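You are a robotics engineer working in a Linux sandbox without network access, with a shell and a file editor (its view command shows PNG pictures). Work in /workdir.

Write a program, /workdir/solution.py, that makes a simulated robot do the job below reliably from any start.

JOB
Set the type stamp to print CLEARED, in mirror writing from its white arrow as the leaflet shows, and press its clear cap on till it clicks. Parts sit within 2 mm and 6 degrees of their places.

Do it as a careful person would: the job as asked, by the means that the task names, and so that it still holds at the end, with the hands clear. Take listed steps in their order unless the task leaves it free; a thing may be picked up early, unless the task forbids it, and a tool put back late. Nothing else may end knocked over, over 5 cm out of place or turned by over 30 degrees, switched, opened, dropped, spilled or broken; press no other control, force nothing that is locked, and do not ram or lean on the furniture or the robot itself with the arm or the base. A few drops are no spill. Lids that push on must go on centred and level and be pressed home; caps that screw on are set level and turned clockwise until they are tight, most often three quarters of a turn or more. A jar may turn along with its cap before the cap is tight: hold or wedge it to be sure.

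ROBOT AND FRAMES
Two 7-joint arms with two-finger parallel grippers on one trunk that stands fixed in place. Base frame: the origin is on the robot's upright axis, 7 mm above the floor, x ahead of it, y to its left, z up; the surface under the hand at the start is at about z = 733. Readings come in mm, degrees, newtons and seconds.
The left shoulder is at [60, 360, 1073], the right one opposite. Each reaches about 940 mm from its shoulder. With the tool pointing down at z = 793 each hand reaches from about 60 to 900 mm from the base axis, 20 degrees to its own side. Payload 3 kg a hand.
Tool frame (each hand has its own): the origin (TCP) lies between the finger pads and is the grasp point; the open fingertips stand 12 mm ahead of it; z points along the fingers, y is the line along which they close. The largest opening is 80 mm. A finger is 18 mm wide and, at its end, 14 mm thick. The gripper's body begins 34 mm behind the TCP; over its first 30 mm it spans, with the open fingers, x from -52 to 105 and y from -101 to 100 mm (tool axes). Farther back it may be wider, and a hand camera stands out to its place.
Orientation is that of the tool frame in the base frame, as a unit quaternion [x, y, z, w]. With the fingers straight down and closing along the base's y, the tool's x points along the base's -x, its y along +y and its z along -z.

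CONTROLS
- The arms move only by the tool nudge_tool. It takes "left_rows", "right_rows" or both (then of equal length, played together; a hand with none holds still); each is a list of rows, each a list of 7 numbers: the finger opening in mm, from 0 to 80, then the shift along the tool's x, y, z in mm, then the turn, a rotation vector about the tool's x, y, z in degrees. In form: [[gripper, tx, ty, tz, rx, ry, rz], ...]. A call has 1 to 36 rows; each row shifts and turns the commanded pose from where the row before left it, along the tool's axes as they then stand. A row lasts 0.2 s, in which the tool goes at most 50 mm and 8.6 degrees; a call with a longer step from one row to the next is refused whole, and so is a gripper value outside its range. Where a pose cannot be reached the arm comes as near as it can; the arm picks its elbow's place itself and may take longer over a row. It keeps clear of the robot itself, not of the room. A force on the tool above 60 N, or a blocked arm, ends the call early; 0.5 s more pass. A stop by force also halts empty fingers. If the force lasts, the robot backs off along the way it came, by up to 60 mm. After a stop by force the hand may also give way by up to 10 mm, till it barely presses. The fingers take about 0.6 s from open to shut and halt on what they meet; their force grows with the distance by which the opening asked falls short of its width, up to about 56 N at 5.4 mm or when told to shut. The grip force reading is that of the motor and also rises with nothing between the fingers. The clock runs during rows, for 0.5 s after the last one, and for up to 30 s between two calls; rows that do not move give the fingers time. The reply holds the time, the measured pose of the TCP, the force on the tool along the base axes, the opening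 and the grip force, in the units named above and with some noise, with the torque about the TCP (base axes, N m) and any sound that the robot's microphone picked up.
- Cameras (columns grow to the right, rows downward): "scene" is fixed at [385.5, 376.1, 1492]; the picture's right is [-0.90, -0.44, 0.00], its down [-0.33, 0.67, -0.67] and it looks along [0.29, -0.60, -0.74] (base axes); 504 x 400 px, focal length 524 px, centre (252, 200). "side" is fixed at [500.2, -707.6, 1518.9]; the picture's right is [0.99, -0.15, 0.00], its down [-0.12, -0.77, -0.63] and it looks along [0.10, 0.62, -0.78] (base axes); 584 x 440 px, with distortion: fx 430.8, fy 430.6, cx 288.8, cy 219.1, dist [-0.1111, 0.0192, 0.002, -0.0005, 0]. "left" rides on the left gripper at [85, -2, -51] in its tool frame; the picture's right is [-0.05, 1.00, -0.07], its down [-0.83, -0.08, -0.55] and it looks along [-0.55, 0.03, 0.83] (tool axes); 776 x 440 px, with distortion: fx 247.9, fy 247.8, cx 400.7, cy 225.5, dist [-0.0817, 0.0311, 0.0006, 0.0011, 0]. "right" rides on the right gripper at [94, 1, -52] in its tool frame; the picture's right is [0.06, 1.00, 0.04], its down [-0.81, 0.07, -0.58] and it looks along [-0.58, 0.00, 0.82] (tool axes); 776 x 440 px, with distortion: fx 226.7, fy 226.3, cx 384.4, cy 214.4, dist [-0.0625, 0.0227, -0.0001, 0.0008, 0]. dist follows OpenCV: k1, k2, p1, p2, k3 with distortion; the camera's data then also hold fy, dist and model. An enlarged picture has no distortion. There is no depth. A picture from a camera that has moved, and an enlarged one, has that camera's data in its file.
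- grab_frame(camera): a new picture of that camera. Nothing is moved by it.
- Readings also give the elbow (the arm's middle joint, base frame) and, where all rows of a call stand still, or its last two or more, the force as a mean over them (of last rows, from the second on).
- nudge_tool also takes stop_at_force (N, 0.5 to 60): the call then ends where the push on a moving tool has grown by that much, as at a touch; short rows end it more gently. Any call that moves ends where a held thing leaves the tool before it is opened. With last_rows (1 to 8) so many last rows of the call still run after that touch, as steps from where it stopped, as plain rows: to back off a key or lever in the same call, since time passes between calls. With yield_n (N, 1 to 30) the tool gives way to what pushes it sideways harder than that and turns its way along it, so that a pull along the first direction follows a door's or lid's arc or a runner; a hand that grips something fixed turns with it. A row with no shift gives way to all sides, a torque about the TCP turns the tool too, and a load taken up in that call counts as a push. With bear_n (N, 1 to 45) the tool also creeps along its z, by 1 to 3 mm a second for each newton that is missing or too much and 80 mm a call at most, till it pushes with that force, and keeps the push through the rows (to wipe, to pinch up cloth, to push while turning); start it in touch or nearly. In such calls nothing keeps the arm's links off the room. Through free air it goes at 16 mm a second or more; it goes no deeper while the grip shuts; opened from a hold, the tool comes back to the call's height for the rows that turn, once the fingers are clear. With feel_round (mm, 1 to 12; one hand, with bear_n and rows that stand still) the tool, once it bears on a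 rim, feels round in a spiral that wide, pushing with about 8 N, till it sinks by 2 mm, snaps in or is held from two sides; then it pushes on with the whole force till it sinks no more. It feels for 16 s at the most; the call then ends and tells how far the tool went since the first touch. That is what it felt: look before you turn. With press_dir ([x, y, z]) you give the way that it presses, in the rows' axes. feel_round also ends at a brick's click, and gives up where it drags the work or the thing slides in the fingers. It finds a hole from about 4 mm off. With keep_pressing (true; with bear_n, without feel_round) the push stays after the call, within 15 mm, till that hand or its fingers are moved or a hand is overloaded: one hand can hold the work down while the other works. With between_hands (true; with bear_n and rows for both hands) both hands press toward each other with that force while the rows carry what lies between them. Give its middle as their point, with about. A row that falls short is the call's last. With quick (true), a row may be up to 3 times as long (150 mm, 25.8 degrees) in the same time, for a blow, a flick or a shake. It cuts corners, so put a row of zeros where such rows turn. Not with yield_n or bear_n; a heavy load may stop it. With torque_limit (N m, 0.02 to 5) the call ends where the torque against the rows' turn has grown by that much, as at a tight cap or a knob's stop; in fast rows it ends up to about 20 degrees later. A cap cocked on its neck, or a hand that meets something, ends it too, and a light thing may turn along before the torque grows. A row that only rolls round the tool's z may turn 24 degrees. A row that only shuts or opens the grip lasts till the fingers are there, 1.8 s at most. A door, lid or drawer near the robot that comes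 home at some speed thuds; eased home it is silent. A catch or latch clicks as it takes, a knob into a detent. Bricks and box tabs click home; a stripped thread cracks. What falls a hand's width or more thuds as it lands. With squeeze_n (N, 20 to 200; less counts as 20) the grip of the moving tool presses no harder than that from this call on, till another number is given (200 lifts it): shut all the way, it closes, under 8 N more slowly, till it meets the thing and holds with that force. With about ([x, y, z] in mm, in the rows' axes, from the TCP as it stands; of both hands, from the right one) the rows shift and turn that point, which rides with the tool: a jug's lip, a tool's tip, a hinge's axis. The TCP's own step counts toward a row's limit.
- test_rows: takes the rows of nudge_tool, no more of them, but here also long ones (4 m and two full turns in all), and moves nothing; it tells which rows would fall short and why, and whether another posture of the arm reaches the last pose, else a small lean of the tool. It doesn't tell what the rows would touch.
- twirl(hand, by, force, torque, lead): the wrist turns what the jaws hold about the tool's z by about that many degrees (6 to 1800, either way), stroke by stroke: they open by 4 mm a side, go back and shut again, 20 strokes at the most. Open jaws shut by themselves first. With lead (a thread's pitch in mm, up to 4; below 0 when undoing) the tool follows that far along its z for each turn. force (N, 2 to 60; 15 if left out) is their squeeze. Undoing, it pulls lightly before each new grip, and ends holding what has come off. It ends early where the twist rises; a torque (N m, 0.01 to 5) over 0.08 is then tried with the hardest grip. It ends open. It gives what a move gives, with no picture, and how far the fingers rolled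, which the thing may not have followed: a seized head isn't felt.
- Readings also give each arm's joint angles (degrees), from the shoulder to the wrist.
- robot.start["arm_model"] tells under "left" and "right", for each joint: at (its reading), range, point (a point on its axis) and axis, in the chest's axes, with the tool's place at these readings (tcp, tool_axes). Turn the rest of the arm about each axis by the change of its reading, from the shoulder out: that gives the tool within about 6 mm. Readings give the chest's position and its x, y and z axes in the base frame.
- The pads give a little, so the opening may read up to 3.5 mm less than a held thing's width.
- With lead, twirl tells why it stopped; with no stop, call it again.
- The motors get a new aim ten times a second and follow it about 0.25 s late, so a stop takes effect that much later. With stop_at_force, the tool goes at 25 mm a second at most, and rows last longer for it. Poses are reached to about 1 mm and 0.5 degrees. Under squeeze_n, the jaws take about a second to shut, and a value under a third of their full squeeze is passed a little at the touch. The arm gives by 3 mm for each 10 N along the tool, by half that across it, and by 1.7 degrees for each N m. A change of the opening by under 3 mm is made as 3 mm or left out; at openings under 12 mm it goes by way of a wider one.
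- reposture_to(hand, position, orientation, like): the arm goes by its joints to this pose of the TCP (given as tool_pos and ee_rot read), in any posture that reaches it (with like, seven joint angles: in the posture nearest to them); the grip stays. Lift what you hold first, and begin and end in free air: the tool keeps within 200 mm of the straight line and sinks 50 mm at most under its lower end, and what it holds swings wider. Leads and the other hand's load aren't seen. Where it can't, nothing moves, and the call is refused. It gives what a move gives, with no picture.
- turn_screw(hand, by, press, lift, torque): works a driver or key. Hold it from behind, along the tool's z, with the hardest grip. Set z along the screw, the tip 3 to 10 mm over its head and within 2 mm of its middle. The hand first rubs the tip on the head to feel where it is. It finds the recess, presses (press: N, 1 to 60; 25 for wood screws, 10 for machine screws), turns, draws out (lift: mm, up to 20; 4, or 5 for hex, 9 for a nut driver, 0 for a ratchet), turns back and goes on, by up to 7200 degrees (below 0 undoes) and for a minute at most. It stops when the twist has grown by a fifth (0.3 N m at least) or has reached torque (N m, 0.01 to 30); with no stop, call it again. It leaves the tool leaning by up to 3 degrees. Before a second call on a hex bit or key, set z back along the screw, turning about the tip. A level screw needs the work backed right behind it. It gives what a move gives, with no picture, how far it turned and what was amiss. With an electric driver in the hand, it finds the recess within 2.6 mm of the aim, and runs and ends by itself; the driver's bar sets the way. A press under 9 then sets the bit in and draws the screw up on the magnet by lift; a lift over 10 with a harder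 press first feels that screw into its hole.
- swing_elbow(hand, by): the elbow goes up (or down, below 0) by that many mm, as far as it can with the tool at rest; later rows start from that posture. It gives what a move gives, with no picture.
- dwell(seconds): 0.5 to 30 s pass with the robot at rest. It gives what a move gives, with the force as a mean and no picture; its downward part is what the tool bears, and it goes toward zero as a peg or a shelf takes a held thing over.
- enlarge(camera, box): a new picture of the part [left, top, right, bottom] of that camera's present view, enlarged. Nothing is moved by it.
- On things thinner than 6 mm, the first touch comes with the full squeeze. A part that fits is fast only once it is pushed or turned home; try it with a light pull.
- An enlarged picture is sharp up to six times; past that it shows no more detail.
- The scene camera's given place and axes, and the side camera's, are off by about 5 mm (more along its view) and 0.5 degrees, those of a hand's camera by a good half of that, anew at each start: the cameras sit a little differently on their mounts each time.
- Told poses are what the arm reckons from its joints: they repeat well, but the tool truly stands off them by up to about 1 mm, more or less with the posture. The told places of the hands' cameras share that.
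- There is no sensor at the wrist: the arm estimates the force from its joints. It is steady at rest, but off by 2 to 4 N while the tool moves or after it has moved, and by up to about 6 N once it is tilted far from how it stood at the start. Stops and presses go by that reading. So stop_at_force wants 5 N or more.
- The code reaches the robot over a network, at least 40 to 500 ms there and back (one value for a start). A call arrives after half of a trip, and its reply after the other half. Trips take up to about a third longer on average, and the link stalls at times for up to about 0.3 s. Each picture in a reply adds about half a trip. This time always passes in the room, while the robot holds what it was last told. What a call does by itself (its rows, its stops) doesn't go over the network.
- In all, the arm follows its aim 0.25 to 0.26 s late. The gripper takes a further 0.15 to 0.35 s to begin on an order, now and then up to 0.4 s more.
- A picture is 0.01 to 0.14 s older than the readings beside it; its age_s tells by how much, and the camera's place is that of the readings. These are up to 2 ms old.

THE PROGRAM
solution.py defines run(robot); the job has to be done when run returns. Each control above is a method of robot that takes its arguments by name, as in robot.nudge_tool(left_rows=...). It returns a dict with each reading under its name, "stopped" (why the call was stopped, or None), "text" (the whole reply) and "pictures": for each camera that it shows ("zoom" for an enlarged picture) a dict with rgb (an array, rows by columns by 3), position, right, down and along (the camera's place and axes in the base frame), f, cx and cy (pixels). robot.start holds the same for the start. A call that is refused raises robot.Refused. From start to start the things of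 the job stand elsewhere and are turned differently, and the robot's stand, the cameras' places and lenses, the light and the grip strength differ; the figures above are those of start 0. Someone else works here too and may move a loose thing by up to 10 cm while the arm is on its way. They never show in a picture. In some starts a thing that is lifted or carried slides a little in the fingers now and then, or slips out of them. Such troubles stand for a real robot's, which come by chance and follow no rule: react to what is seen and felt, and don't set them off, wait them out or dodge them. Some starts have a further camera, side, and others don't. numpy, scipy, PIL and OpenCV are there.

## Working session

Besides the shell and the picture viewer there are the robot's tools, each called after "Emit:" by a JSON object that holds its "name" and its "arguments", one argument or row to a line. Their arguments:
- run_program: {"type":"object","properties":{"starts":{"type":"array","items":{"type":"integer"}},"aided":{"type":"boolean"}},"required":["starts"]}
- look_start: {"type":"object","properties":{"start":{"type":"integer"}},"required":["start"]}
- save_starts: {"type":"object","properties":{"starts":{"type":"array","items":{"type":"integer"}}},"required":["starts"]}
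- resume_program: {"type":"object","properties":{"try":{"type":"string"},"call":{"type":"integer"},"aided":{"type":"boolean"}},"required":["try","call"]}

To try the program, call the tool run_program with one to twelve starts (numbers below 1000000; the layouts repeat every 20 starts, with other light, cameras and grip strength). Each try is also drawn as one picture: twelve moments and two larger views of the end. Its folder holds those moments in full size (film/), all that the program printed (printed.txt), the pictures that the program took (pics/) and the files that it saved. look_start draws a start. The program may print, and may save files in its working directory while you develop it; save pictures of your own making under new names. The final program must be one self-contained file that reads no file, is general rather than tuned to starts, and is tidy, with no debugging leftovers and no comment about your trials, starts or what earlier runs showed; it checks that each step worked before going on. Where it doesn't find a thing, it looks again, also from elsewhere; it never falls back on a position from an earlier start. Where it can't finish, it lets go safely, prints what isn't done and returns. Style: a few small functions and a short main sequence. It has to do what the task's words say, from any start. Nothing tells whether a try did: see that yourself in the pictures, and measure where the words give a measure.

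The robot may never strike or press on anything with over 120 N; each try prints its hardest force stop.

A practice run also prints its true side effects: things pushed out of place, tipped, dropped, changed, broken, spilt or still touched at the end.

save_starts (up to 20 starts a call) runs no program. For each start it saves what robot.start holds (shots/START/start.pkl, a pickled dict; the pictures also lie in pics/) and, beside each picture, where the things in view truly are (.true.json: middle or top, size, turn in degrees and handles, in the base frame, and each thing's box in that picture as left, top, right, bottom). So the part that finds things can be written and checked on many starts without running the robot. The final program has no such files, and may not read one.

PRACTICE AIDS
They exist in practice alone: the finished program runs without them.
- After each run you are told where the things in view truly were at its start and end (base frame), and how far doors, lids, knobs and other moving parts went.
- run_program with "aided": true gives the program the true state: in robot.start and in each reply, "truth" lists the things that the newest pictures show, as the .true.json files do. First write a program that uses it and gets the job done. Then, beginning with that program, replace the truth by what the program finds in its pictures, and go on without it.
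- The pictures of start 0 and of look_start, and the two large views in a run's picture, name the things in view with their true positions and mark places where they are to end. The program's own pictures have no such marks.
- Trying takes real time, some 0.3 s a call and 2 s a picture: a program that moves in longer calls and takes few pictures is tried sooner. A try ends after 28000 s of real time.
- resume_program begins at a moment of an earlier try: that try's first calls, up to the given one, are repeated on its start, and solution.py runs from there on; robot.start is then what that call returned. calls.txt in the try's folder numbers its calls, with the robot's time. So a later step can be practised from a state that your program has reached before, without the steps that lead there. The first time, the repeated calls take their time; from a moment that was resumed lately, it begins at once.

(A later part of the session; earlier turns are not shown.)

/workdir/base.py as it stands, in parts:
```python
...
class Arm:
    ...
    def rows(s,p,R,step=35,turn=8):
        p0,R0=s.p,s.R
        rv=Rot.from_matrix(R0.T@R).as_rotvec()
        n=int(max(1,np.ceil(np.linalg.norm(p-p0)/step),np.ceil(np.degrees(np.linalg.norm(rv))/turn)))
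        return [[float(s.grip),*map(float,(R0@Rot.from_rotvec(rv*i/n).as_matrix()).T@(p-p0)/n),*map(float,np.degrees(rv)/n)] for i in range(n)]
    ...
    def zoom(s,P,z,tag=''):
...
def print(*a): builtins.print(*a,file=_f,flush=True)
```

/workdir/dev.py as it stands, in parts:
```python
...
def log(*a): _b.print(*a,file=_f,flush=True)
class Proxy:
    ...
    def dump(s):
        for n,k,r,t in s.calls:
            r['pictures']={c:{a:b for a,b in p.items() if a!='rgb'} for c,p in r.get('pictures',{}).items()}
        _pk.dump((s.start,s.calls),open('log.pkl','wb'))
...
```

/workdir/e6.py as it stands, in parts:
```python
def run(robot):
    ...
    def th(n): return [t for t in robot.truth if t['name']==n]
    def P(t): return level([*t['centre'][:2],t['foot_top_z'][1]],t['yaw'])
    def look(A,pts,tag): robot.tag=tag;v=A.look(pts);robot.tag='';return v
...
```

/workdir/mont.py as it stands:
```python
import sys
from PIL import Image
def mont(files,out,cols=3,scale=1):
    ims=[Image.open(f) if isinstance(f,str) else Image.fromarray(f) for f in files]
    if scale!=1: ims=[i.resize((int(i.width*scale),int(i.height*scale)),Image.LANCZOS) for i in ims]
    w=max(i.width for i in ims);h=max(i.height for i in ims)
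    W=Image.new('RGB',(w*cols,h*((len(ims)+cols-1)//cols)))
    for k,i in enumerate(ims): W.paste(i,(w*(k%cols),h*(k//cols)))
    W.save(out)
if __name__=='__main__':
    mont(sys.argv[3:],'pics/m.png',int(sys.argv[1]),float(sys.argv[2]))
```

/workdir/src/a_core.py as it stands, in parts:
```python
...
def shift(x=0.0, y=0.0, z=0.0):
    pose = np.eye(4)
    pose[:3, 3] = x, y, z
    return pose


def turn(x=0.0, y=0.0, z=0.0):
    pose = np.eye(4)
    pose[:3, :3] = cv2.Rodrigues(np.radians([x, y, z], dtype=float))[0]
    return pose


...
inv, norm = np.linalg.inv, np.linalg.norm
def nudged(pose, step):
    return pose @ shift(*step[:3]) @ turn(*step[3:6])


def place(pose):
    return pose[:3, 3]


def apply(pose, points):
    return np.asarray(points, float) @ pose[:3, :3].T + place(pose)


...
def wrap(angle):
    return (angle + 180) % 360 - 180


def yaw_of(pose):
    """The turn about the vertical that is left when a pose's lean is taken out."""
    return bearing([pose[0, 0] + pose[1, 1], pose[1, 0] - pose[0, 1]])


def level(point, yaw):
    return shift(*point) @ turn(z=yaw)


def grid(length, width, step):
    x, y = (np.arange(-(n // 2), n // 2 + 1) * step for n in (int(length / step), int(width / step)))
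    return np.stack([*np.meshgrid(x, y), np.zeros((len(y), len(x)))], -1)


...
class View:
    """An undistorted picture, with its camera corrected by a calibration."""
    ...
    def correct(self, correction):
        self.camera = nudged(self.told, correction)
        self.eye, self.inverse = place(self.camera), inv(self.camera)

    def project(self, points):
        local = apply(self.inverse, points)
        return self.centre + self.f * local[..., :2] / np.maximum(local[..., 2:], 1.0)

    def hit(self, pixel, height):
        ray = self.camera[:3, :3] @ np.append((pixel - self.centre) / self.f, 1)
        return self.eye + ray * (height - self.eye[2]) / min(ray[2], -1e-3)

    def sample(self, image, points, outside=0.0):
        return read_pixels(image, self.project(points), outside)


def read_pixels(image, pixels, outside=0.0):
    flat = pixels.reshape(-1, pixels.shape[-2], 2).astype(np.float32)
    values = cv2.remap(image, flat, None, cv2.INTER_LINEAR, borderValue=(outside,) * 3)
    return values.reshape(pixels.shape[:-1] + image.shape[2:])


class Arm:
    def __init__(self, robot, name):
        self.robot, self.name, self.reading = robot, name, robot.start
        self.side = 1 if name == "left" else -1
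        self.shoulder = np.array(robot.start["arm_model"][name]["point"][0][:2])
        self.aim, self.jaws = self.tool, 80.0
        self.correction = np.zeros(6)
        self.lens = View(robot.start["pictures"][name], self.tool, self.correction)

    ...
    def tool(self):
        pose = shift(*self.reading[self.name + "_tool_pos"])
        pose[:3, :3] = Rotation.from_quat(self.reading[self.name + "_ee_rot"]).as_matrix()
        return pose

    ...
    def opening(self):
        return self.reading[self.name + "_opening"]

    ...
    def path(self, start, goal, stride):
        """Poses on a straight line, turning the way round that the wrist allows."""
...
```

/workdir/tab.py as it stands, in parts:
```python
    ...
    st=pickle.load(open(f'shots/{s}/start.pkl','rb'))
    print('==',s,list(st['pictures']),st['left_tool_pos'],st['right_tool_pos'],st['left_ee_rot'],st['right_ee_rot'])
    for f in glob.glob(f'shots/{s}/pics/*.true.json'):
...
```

```bash
cd /workdir
grep -h "STOP\|EXTRA" -H runs/008*/out.txt | cut -c1-300; grep -A3 '^cap' runs/008_start7/out.txt; grep '^d' runs/008_start0/out.txt;  grep '^r' runs/008_start2/out.txt
cat > dl.py <<'E'
import pickle,glob,os,json,numpy as np
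from PIL import Image
from mont import mont
np.set_printoptions(precision=2,suppress=True,linewidth=200)
exec(''.join(open(f).read() for f in sorted(glob.glob('/workdir/src/*.py'))))
def toolof(r,n):
    p=shift(*r[n+'_tool_pos']);p[:3,:3]=Rotation.from_quat(r[n+'_ee_rot']).as_matrix();return p
def load(d,want=None):
    start,calls=pickle.load(open(f'/workdir/runs/{d}/log.pkl','rb'))
    files=sorted(glob.glob(f'/workdir/runs/{d}/pics/*zoom.png'),key=lambda f:int(os.path.basename(f).split('_')[0]));out=[];last=start;k=0
    for i,(n,a,r,tag) in enumerate(calls):
        if n=='enlarge':
            if k<len(files) and (want is None or want(tag,i+1)):
                p=dict(r['pictures']['zoom']);p['rgb']=np.array(Image.open(files[k]).convert('RGB'))
                v=View(p,toolof(last,a['camera']),np.zeros(6));v.tag=tag;v.arm=a['camera'];v.truth=r.get('truth');v.opening=last[v.arm+'_opening'];v.n=i+1;v.file=files[k];out.append(v)
            k+=1
        elif 'left_tool_pos' in r: last=r
    return out
def tpose(t): return level([*t['centre'][:2],t['foot_top_z'][1]],t['yaw'])
def th(T,n): return [t for t in T if t['name']==n]
def truth0(s):
    T={}
    for f in glob.glob(f'/workdir/shots/{s%20}/pics/*.true.json'):
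        for t in json.load(open(f))['things']: T[(t['name'],tuple(t['centre']))]=t
    return list(T.values())
def draw(v,segs=(),col=(0,255,0),im=None,text=None):
    im=np.ascontiguousarray(v.rgb.astype(np.uint8)) if im is None else im
    if len(segs):
        for a,b in np.clip(v.project(np.array(segs)),-3000,3000):
            cv2.line(im,tuple((a*16).astype(int)),tuple((b*16).astype(int)),col,1,cv2.LINE_AA,4)
    if text: cv2.putText(im,text,(5,25),0,.8,(0,0,255),2)
    return im
E
python3 - <<'E'
exec(open('/workdir/dl.py').read())
ims=[]
for s in (0,3,4,5,7,9):
    ims+=[draw(v) for v in load(f'008_start{s}',lambda t,i:t=='over')]
mont(ims,'/workdir/pics/m.png',3,.8)
for s in (0,2,11):
    start,calls=pickle.load(open(f'/workdir/runs/008_start{s}/log.pkl','rb'))
    n={0:'d',2:'r',11:'e'}[s];prev=None
    for i,(c,a,r,t) in enumerate(calls):
        x=sorted(b['centre'] for b in th(r.get('truth',[]),f'letter {n} block'))
        if x and x!=prev: print(s,i,t,x);prev=x
E
```

```text
runs/008_start8/out.txt:  STOP 107 run>run>go>play stopped in row 2 (left hand): the force on the tool passed its limit at 60 N (the readings are from after the stop); the commanded pose is now the measured one
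runs/008_start8/out.txt:  EXTRA 107 {'stops so far': '1, the hardest at 60 N'}
runs/008_start8/out.txt:  EXTRA 108 {'stops so far': '1, the hardest at 60 N'}
runs/008_start8/out.txt:  EXTRA 109 {'stops so far': '1, the hardest at 60 N'}
cap [747.0, -191.0, 757.0] 115.0 [([747.0, -191.0, 757.0], 115.0, 0)]
 grip 28.3 [([748.0, -191.0, 757.0], 115.0, 0)]
 lift 28.3 [ 747.3 -190.7  817.5] [([748.0, -191.0, 805.0], 115.0, 0)]
 after [([754.0, -188.0, 757.0], 115.0, 0)]
d [599.0, 87.0, 749.0] 178.0 [([599.0, 87.0, 749.0], 178.0, 0)] [([612.0, -4.0, 749.0], 179.0, 0)]
r [676.0, 158.0, 756.0] -89.0 [([676.0, 158.0, 756.0], -89.0, 0)] [([621.0, 139.0, 756.0], -89.0, 0)]
0 0 run>run>park>go>play [[599.0, 87.0, 749.0]]
0 87 run>run>go>play [[612.0, -4.0, 749.0]]
2 0 run>run>park>go>play [[676.0, 158.0, 756.0]]
2 75 run>run>go>play [[621.0, 139.0, 756.0]]
11 0 run>run>park>go>play [[585.0, 127.0, 750.0], [642.0, 147.0, 750.0]]
11 45 run>run>go>play [[606.0, 164.0, 750.0], [642.0, 147.0, 750.0]]
```

View /workdir/pics/m.png

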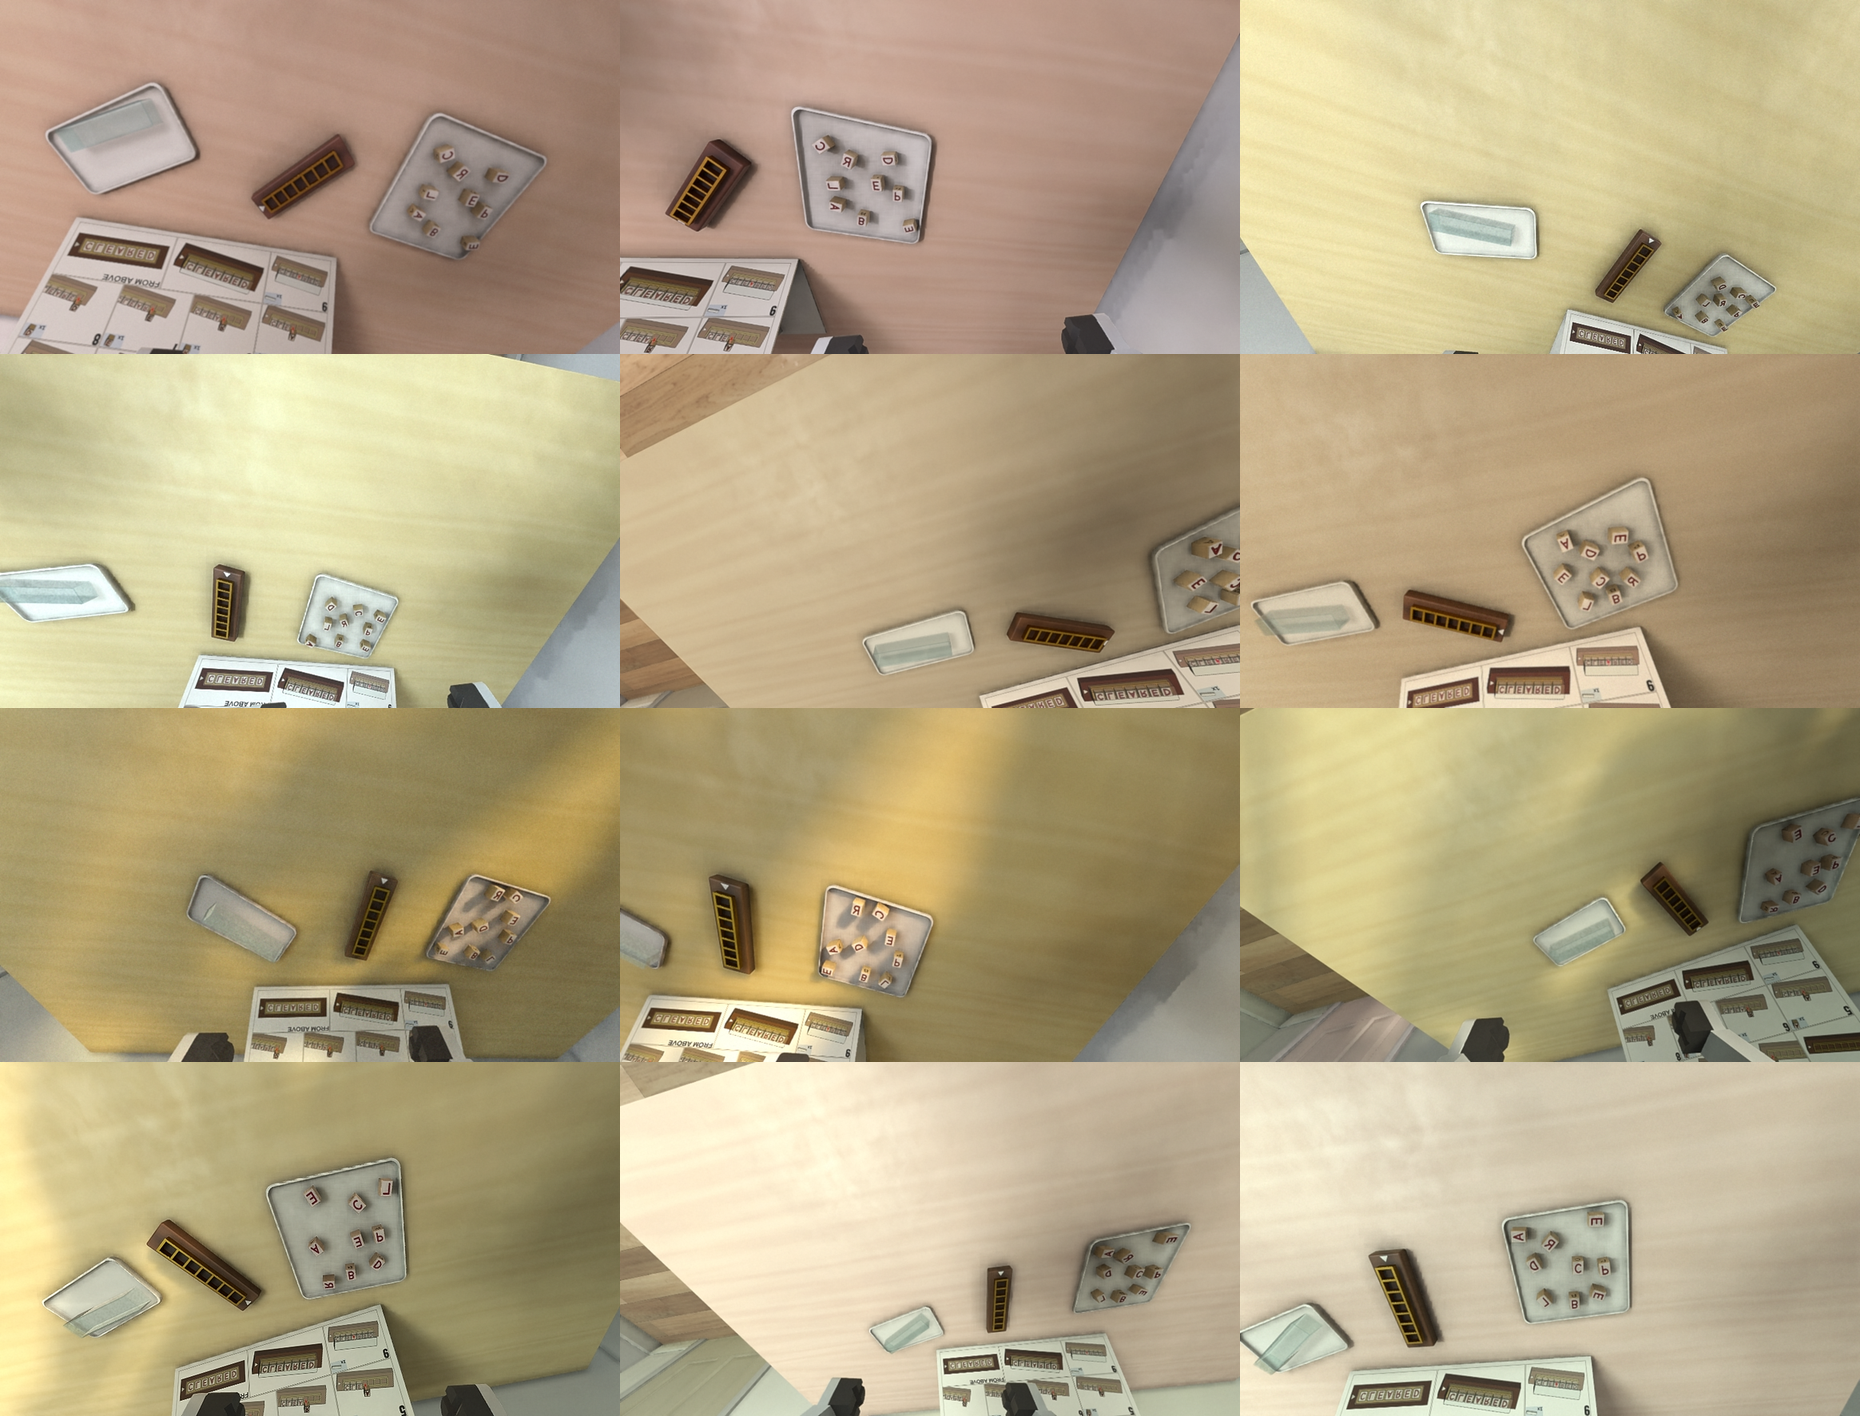

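```bash
cd /workdir; cat > calls.py <<'E'
import pickle,sys,numpy as np
start,calls=pickle.load(open(f'/workdir/runs/{sys.argv[1]}/log.pkl','rb'))
for i in range(int(sys.argv[2]),min(int(sys.argv[3]),len(calls))+1):
    n,k,r,t=calls[i-1]
    if n!='nudge_tool': print(i,n,t[8:]);continue
    h='left' if 'left_rows' in k else 'right';rows=np.array(k[h+'_rows'])
    print(i,t[8:],h[0],len(rows),round(rows[0,0],1),rows[:,1:].sum(0).round(1).tolist(),{a:b for a,b in k.items() if 'rows' not in a},r['t'],r[h+'_tool_pos'],'F',r[h+'_ft_force'],'op',r[h+'_opening'],(r['stopped'] or '')[11:75],[ (x['centre'],x['yaw'],x['tilt']) for x in r.get('truth',[]) if len(sys.argv)>4 and sys.argv[4] in x['name']])
E
python3 calls.py 008_start8 101 109 'letter d'; python3 calls.py 008_start7 23 30 'stamp cap'
python3 - <<'E'
exec(open('/workdir/dl.py').read())
for s in range(12):
    V={v.tag:v for v in load(f'008_start{s}',lambda t,i:t[0] in 'GH')};o=[]
    for l in 'clard':
        if 'H'+l in V:
            q=[]
            for v in (V['G'+l],V['H'+l]):
                b=th(v.truth,f'letter {l} block')[0];q.append(apply(inv(v.tool),b['centre']))
            o.append(f"{l}:{(q[1]-q[0])[[0,2]].round(1).tolist()}t{b['tilt']}")
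    print(s,*o)
E
```

```text
101 enlarge 
102 go>play l 2 24.5 [0.0, -0.0, 17.0, 0.0, -0.0, 0.0] {'stop_at_force': 8} 136.0 [707.8, 254.4, 767.5] F [-0.5, 1.7, 0.2] op 23.5  [([708.0, 254.0, 754.0], -99.0, 0)]
103 set_jaws>play l 1 0.0 [0.0, -0.0, 0.0, 0.0, -0.0, 0.0] {'squeeze_n': 40} 137.5 [707.8, 254.6, 767.4] F [0.1, 0.6, 0.9] op 17.5  [([707.0, 254.0, 755.0], -99.0, 0)]
104 enlarge 
105 go>play l 16 0.0 [89.0, 173.6, -3.5, 0.0, -0.0, 81.0] {} 141.7 [506.9, 322.5, 771.1] F [1.5, 1.8, 1.2] op 17.5  [([505.0, 323.0, 758.0], -180.0, 0)]
106 enlarge 
107 go>play l 2 0.0 [0.0, 0.0, 12.0, 0.0, 0.0, 0.0] {'stop_at_force': 6} 143.3 [507.4, 322.7, 762.6] F [0.1, 3.2, 2.2] op 17.5 row 2 (left hand): the force on the tool passed its limit at 60  [([506.0, 323.0, 750.0], -180.0, 0)]
108 set_jaws>play l 1 26.0 [0.0, 0.0, 0.0, 0.0, 0.0, 0.0] {} 144.8 [507.4, 322.7, 762.6] F [0.1, 3.2, 1.9] op 26.5  [([505.0, 323.0, 750.0], -180.0, 0)]
109 go>play l 4 26.0 [0.0, -0.1, -70.0, -0.0, -0.0, 0.0] {} 146.3 [507.6, 322.8, 832.8] F [0.8, 0.8, 1.3] op 26.5  [([505.0, 323.0, 750.0], -180.0, 0)]
23 enlarge 
24 go>play r 3 50.0 [0.0, -0.0, 63.0, 0.0, -0.0, 0.0] {'stop_at_force': 8} 34.3 [747.6, -190.3, 769.7] F [-0.2, 0.5, -0.2] op 50.0  [([747.0, -191.0, 757.0], 115.0, 0)]
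25 set_jaws>play r 1 0.0 [0.0, -0.0, 0.0, 0.0, -0.0, 0.0] {'squeeze_n': 40} 36.0 [747.6, -190.2, 769.7] F [-0.3, 0.6, -0.2] op 28.3  [([748.0, -191.0, 757.0], 115.0, 0)]
26 enlarge 
27 go>play r 5 0.0 [0.0, -0.0, -48.0, 0.0, -0.0, 0.0] {} 37.7 [747.3, -190.7, 817.5] F [0.0, -0.5, -0.9] op 28.3  [([748.0, -191.0, 805.0], 115.0, 0)]
28 enlarge 
29 go>play r 3 0.0 [0.0, -0.0, 51.0, 0.0, -0.0, 0.0] {'stop_at_force': 6} 41.0 [748.0, -190.2, 769.4] F [1.7, -0.4, -0.2] op 28.3 row 3 (right hand): the force on the tool changed by as much as  [([748.0, -190.0, 757.0], 115.0, 0)]
30 set_jaws>play r 1 50.0 [-0.0, -0.0, 0.0, 0.0, -0.0, 0.0] {} 42.2 [748.0, -190.2, 769.3] F [1.9, -0.5, -0.6] op 50.4  [([754.0, -188.0, 757.0], 115.0, 0)]
0 c:[-0.3, 0.3]t0 l:[0.5, 2.8]t0 r:[-1.7, 0.3]t0
1 c:[0.6, -0.3]t0 l:[0.2, -1.0]t0 a:[0.1, -0.4]t0 r:[-1.0, -0.1]t0 d:[-0.7, -0.8]t0
2 c:[0.2, -0.2]t1 a:[0.0, 0.1]t0 d:[-0.0, -0.2]t0
3 c:[0.2, 0.2]t0 l:[0.4, 0.1]t0 a:[-0.1, 0.1]t0 r:[-0.0, 0.0]t0 d:[0.7, 0.4]t0
4 l:[0.7, 1.9]t0 a:[0.0, 0.2]t0 r:[-0.2, 0.7]t0 d:[-0.2, -0.0]t0
5 c:[-0.5, -0.9]t0 l:[-0.4, -0.3]t0 a:[0.4, 0.0]t0 r:[0.3, -0.0]t0 d:[0.2, -0.1]t0
6 c:[-0.2, 0.1]t0 l:[-0.9, 0.2]t0 a:[-0.9, 0.4]t0 r:[-0.3, 0.6]t0 d:[-0.2, -0.0]t0
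7 c:[0.4, -0.1]t0 l:[0.1, -0.4]t0 a:[-0.7, -1.0]t0 r:[0.5, -0.6]t0 d:[-0.8, -0.3]t0
8 c:[0.4, -0.3]t1 l:[-0.2, -0.5]t0 a:[-0.1, 0.3]t0 r:[0.1, -0.3]t0 d:[1.2, 0.7]t0
9 c:[0.4, -0.3]t0 l:[-0.1, 0.2]t0 a:[-0.0, -0.2]t0 r:[-0.4, 0.4]t0 d:[0.0, 0.5]t0
10 c:[0.0, -0.3]t0 l:[0.2, 0.2]t0 a:[0.1, 0.5]t0 r:[-0.8, 0.8]t0 d:[0.6, 0.2]t0
11 c:[-0.4, -0.6]t0 l:[-0.8, -1.0]t0 a:[-0.0, 0.7]t0 r:[0.1, -0.5]t0 d:[0.2, -0.5]t0
```

```bash
cd /workdir
python3 - <<'E'
exec(open('/workdir/dl.py').read())
ims=[]
for s in (0,3,5,6,7,9,11):
    V=load(f'008_start{s}',lambda t,i:t.startswith('cap'))
    ims+=[draw(V[k]) for k in (0,1,3,5)]
mont(ims,'/workdir/pics/m.png',4,.62)
E
```

```text
(no output)
```

View /workdir/pics/m.png

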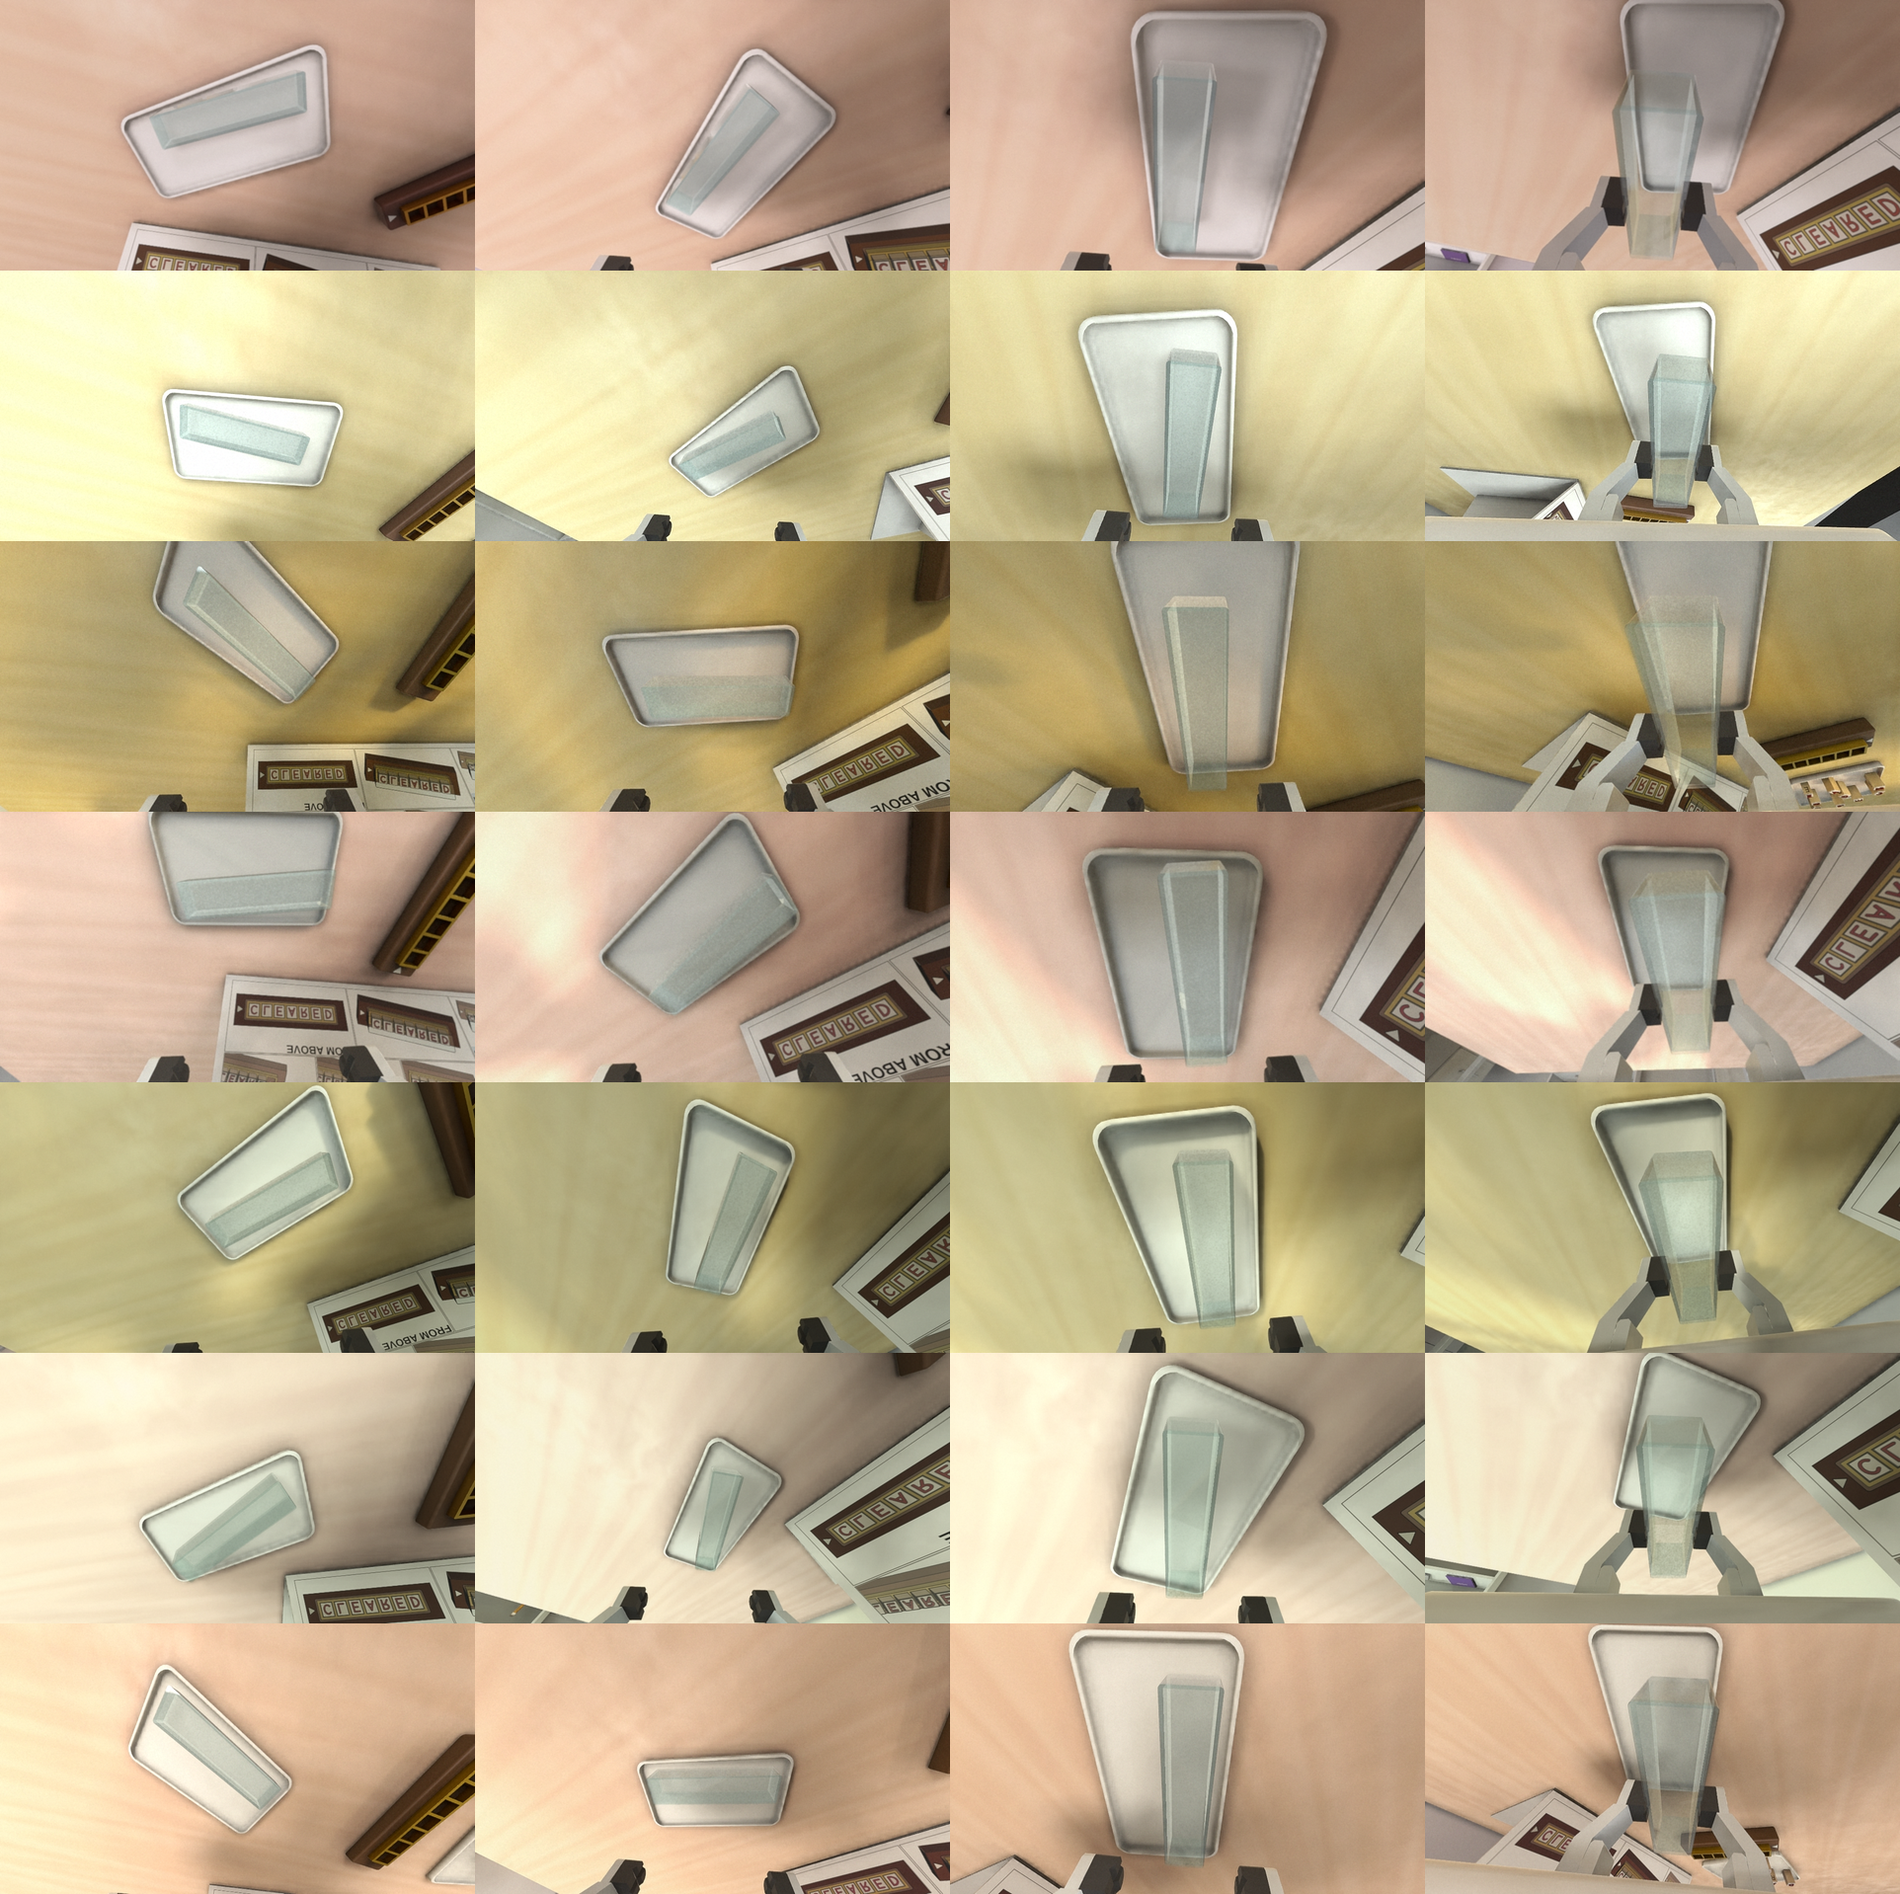

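```bash
cd /workdir; cat > src/b_fit.py <<'E'


# ---------------------------------------------------------------- fitting shapes to pictures

def outline(corners, longest=8.0):
    """Short edges along a polygon's sides, keeping off its corners."""
    edges = []
    for a, b in zip(corners, np.roll(corners, -1, 0)):
        length = norm(b - a)
        stops = a + np.outer(np.linspace(1.2, length - 1.2, int(length / longest) + 2), (b - a) / length)
        edges += zip(stops, stops[1:])
    return np.array(edges)


def rectangle(length, width, x=0.0, z=0.0):
    return np.array([[x + i * length / 2, j * width / 2, z] for i, j in ((-1, -1), (1, -1), (1, 1), (-1, 1))])


def unhidden(edges, eye, boxes):
    """Which edges can be seen past the boxes, each given as its top's pose and its size."""
    seen = np.ones(len(edges), bool)
    for top, size in boxes:
        inverse = inv(top @ shift(z=-size[2] / 2))
        start = apply(inverse, eye)
        ray = apply(inverse, edges) - start + 1e-9
        cuts = np.array([(sign * np.array(size) / 2 - start) / ray for sign in (-1, 1)])
        seen &= (cuts.min(0).max(-1) > np.minimum(cuts.max(0).min(-1), 1)).all(1)
    return seen


def seek_edges(view, image, edges, reach):
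    """Seeks edges within `reach` mm of where they are expected.

    A one-channel image has to rise to an edge's right; in colour, any change counts.
    Gives a function for how far edges lie from what was found, and how many are in view.
    """
    ends = view.project(edges)
    zoom = view.f / norm(edges.mean(1) - view.eye, axis=1)
    along = ends[:, 1] - ends[:, 0]
    across = along[:, ::-1] * [-1, 1] / (norm(along, axis=1)[:, None] + 1e-9)
    span = max(2.0, reach * np.median(zoom))
    steps = np.arange(-int(2 * span) - 3, int(2 * span) + 4) / 2
    spine = ends[:, :1] + np.linspace(0, 1, 15)[:, None] * along[:, None]
    strips = spine[:, :, None] + steps[:, None] * across[:, None, None]
    in_view = ((strips > 0) & (strips < np.array(image.shape[1::-1]) - 1)).all((1, 2, 3))
    slope = 2 * ndimage.gaussian_filter1d(read_pixels(image, strips).mean(1), 1.6, axis=1, order=1)
    slope = norm(slope, axis=-1) if image.ndim == 3 else slope
    peaks = slope * (slope >= ndimage.maximum_filter1d(slope, 3, axis=1))
    best = (peaks * np.exp(-0.7 * (steps / span) ** 2))[:, 3:-3].argmax(1) + 3
    before, peak, after = (slope[np.arange(len(best)), best + k] for k in (-1, 0, 1))
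    offset = steps[best] + np.clip((before - after) / (before - 2 * peak + after - 1e-9), -1, 1) / 4
    spots = ends.mean(1) + across * offset[:, None]
    found = in_view & (peak > 0.8) & (peak >= np.maximum(before, after))

    def misses(moved):
        return (((view.project(moved).mean(1) - spots) * across).sum(1) / zoom)[found]
    return misses, in_view.sum()


def fit(expect, slack, reaches, start=None):
    """Finds the numbers, each about `slack` from zero, at which the expected edges match.

    expect(numbers) lists (view, image, edges). Also gives the share of edges that match.
    """
    slack = np.array(slack, float)
    free = slack > 0
    numbers = np.zeros(len(slack)) if start is None else np.array(start, float)

    def misfit(scaled):
        numbers[free] = scaled * slack[free]
        return np.concatenate([misses(edges) for (misses, _), (_, _, edges) in zip(sought, expect(numbers))])

    def cost(scaled):
        miss = misfit(scaled) / tolerance
        return np.append(miss / (1 + miss ** 2) ** 0.375, scaled)

    for reach in reaches:
        sought = [seek_edges(*entry, reach) for entry in expect(numbers)]
        tolerance = max(0.12, reach / 5)
        left = misfit(least_squares(cost, numbers[free] / slack[free], method="lm", ftol=1e-4).x)
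    return numbers, (abs(left) < 0.35).sum() / max(8, sum(count for _, count in sought))


def align(pose, sights, slack, reaches=(2.0, 1.0, 0.5)):
    """Refines a pose from (view, image, edges in the part's frame); gives it and the matching share."""
    sights = [sight for sight in sights if len(sight[2])]
    if not sights:
        return pose, 0.0

    def expect(step):
        moved = nudged(pose, step)
        return [(view, image, apply(moved, edges)) for view, image, edges in sights]
    step, share = fit(expect, slack, reaches)
    return nudged(pose, step), share
E
cat > src/c_holder.py <<'E'


# ---------------------------------------------------------------- the holder and the cameras' errors

HOLDER = np.array([152.0, 44.0, 29.0])
FRAME, SOCKET, PITCH, DEPTH, ARROW = (122.0, 24.05), (14.45, 18.4), 17.0, 9.0, 70.5


def golden(view):
    return view.rgb @ np.float32([0.3, 0.7, -0.7])


def ladder(filled=0):
    """The edges of the brass frame's top: its outside and its empty sockets."""
    sockets = [outline(rectangle(*SOCKET, (3 - k) * PITCH)) for k in range(filled, 7)]
    return np.concatenate([outline(rectangle(*FRAME)[::-1])] + sockets)


def spot_ladder(view, centre, span, yaws=range(0, 180, 3), scales=(0.92, 0.97, 1.02, 1.07, 1.12)):
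    """The likeliest places of the empty frame round a point, as (score, pose, scale)."""
    x, y = np.moveaxis(grid(140, 32, 1.0)[..., :2], -1, 0)
    hits, image = [], cv2.GaussianBlur(golden(view), (0, 0), 0.7)
    for yaw in yaws:
        points = apply(level(centre, yaw), grid(span + 140, span + 32, 1.0))
        plan = view.sample(image, points)
        for scale in scales:
            frame = (abs(x) < FRAME[0] * scale / 2) & (abs(y) < FRAME[1] * scale / 2)
            bars = (np.cos(2 * np.pi * x / scale / PITCH) < -0.83) | (abs(y) > SOCKET[1] * scale / 2)
            scores = cv2.matchTemplate(plan, cv2.GaussianBlur(np.float32(frame & bars), (0, 0), 0.8),
                                       cv2.TM_CCOEFF_NORMED)
            row, column = np.unravel_index(scores.argmax(), scores.shape)
            hits.append((scores.max(), level(points[row + 16, column + 70], yaw), scale))
    return sorted(hits, key=lambda hit: -hit[0])


def toward_arrow(views, pose, scale):
    """The holder's pose with its x axis pointing to the end that bears the white arrow."""
    def whiteness(end):
        patch = apply(end @ shift(ARROW * scale, 0, -DEPTH * scale), grid(2, 2, 1.0))
        return max(view.sample(view.rgb[..., 2], patch).mean() for view in views)
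    return max(pose, pose @ turn(z=180), key=whiteness)


def pad_edges(opening, g=(9.3,9.0,9.8)):
    """Where the dark pads end, on the side of the fingers that faces the camera."""
    outer = opening / 2 + g[0]
    stops = [[[g[1], outer, z - 4], [g[1], outer, z]] for z in (0, 4, 8)]
    stops += [[[g[1], outer - y, g[2]], [g[1], outer - y - 2, g[2]]] for y in (1, 3, 5)]
    edges = np.array(stops)
    return np.concatenate([edges, edges[:, ::-1] * [1, -1, 1]])
E
cat > t1.py <<'E'
exec(open('/workdir/dl.py').read())
import time
OUT={}
for s in range(12):
    V=load(f'008_start{s}',lambda t,i:t in('over','holder','finger'))
    h=th(truth0(s),'stamp holder')[0];H=tpose(h)
    for arm in ('right','left'):
        W=[v for v in V if v.arm==arm];t=time.time()
        hits=spot_ladder(W[0],[660,-30,768],500)
        sc,P,k=hits[0];other=next((x[0] for x in hits if norm(place(x[1])-place(P))>60),0)
        t=time.time()-t
        HV=W[1:6];poses=[];sh=[]
        for v in HV:
            _,p,k1=spot_ladder(v,place(P),50,yaw_of(P)+np.arange(-3,4,1.5),k*np.arange(.86,1.15,.02))[0]
            p[:3,3]=v.eye+(place(p)-v.eye)*k/k1
            p,share=align(p,[(v,golden(v),ladder()*k)],[5,5,5,.5,.5,3]);poses.append(p);sh.append(share)
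        so=[seek_edges(v,golden(v),apply(p,ladder()*k),.5)[0] for v,p in zip(HV,poses)]
        E0=ladder()
        def f(x):
            for v in HV: v.correct(x[:6])
            e=apply(level(x[6:9],x[9]),E0*x[10])
            return np.concatenate([m(e) for m in so])
        r=least_squares(f,np.r_[np.zeros(6),place(P),yaw_of(P),k]);r=least_squares(f,r.x,loss='soft_l1',f_scale=.2);x=r.x
        P=toward_arrow(HV,level(x[6:9],x[9]),x[10])
        F=W[6];F.correct(x[:6])
        q,share=fit(lambda n:[(F,F.rgb[...,1],apply(F.tool@shift(*n[:3])@turn(x=n[3]),pad_edges(80)))],[5,5,5,1],(2,1,.5))
        print(s,arm,'%.2f %.2f %.1fs'%(sc,other,t),'sh%.2f'%min(sh),'cal',x[:6],'err',place(P)-place(H),'%.1f'%wrap(yaw_of(P)-h['yaw']),'len %.1f %d'%(x[10]*152,h['size'][0]),'res %.2f'%np.median(abs(r.fun)),'fing',q,'%.2f'%share)
        OUT[s,arm]=x
pickle.dump(OUT,open('cal.pkl','wb'))
E
python3 t1.py
```

```text
0 right 1.00 1.00 2.3s sh0.00 cal [0. 0. 0. 0. 0. 0.] err [-287.21  153.27    7.  ] 100.0 len 155.0 145 res nan fing [-1.66  0.68 -0.   -0.06] 0.50
0 left 1.00 1.00 2.2s sh0.00 cal [0. 0. 0. 0. 0. 0.] err [-247.   -13.2    7. ] 127.0 len 139.8 145 res nan fing [-0.72 -1.17 -2.    0.61] 0.33
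1 right 1.00 1.00 2.2s sh0.00 cal [0. 0. 0. 0. 0. 0.] err [-242.06  101.58   -1.  ] -29.0 len 139.8 147 res nan fing [-1.17  0.02  1.32  0.44] 1.00
1 left 1.00 1.00 2.3s sh0.00 cal [0. 0. 0. 0. 0. 0.] err [-237.83 -160.89   -1.  ] 25.0 len 139.8 147 res nan fing [ 0.42  0.01  0.6  -0.57] 0.50
2 right 1.00 1.00 2.2s sh0.00 cal [0. 0. 0. 0. 0. 0.] err [-355.8    72.13    0.  ] 20.0 len 139.8 145 res nan fing [ 0.64  0.85 -0.29  0.39] 1.00
2 left 1.00 1.00 2.2s sh0.00 cal [0. 0. 0. 0. 0. 0.] err [-349.78 -160.12    0.  ] 56.0 len 139.8 145 res nan fing [0.58 0.1  0.69 0.04] 0.75
3 right 1.00 1.00 2.3s sh0.00 cal [0. 0. 0. 0. 0. 0.] err [-358.8   107.18   -6.  ] -34.0 len 147.4 147 res nan fing [-1.62  0.01  1.21  0.34] 0.67
3 left 1.00 0.98 2.4s sh0.00 cal [0. 0. 0. 0. 0. 0.] err [-362.26   63.48   -6.  ] -28.0 len 155.0 147 res nan fing [-0.47  0.77  1.17 -0.28] 1.00
4 right 1.00 1.00 2.3s sh0.00 cal [0. 0. 0. 0. 0. 0.] err [-322.94  110.07   -3.  ] -67.0 len 139.8 157 res nan fing [ 1.63 -0.25 -2.84 -0.05] 1.00
4 left 1.00 1.00 2.3s sh0.00 cal [0. 0. 0. 0. 0. 0.] err [-348.39  -74.     -3.  ] -13.0 len 139.8 157 res nan fing [-0.28  0.29 -0.65  0.02] 0.17
5 right 1.00 1.00 2.3s sh0.00 cal [0. 0. 0. 0. 0. 0.] err [-310.21  142.93    6.  ] -120.0 len 139.8 154 res nan fing [-0.28 -0.35 -0.14  1.19] 0.50
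5 left 1.00 1.00 2.3s sh0.00 cal [0. 0. 0. 0. 0. 0.] err [-266.17   85.42    6.  ] -84.0 len 155.0 154 res nan fing [-0.78 -0.67  0.    0.07] 1.00
6 right 1.00 1.00 2.2s sh0.00 cal [0. 0. 0. 0. 0. 0.] err [-277.36  -12.36    4.  ] 81.0 len 147.4 160 res nan fing [-1.22 -0.44 -0.   -0.01] 0.50
6 left 1.00 1.00 2.2s sh0.00 cal [0. 0. 0. 0. 0. 0.] err [-218.77  139.63    4.  ] 93.0 len 139.8 160 res nan fing [ 2.08 -0.05 -1.51  0.14] 0.75
7 right 1.00 1.00 2.2s sh0.00 cal [0. 0. 0. 0. 0. 0.] err [-304.    105.14    0.  ] -22.0 len 139.8 151 res nan fing [-1.05 -1.28 -0.42 -0.34] 0.75
7 left 1.00 1.00 2.2s sh0.00 cal [0. 0. 0. 0. 0. 0.] err [-290.8  -143.12    0.  ] 32.0 len 139.8 151 res nan fing [-1.11 -0.39  0.33 -0.19] 1.00
8 right 1.00 1.00 2.2s sh0.00 cal [0. 0. 0. 0. 0. 0.] err [-193.08 -185.17    1.  ] -106.0 len 139.8 155 res nan fing [-2.05 -0.49  0.19 -0.23] 1.00
8 left 1.00 1.00 2.1s sh0.00 cal [0. 0. 0. 0. 0. 0.] err [-211.47   83.02    1.  ] -136.0 len 139.8 155 res nan fing [-0.04 -0.02 -0.15 -1.13] 0.25
9 right 1.00 0.68 2.3s sh0.00 cal [0. 0. 0. 0. 0. 0.] err [-384.37   49.98    7.  ] -154.0 len 139.8 154 res nan fing [ 0.6  -1.08 -0.07 -0.08] 0.75
9 left 1.00 1.00 2.3s sh0.00 cal [0. 0. 0. 0. 0. 0.] err [-320.61   39.31    7.  ] -127.0 len 139.8 154 res nan fing [-0.24 -1.61 -1.68  0.15] 0.75
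10 right 1.00 1.00 2.3s sh0.00 cal [0. 0. 0. 0. 0. 0.] err [-342.5    48.79    1.  ] 81.0 len 139.8 143 res nan fing [-0.03  0.37  0.28  0.05] 0.67
10 left 1.00 1.00 2.2s sh0.00 cal [0. 0. 0. 0. 0. 0.] err [-296.68 -197.59    1.  ] 126.0 len 155.0 143 res nan fing [-0.01 -0.   -0.01 -0.7 ] 0.50
11 right 1.00 1.00 2.3s sh0.00 cal [0. 0. 0. 0. 0. 0.] err [-273.2   -26.96    4.  ] -30.0 len 139.8 156 res nan fing [-0.29 -0.14 -0.52  0.  ] 0.75
11 left 1.00 1.00 2.2s sh0.00 cal [0. 0. 0. 0. 0. 0.] err [-220.06 -209.49    4.  ] -84.0 len 147.4 156 res nan fing [ 0.3  -0.63  0.39  0.09] 1.00
numpy/_core/fromnumeric.py:3860: RuntimeWarning: Mean of empty slice.
  return _methods._mean(a, axis=axis, dtype=dtype,
numpy/_core/_methods.py:144: RuntimeWarning: invalid value encountered in scalar divide
  ret = ret.dtype.type(ret / rcount)
```

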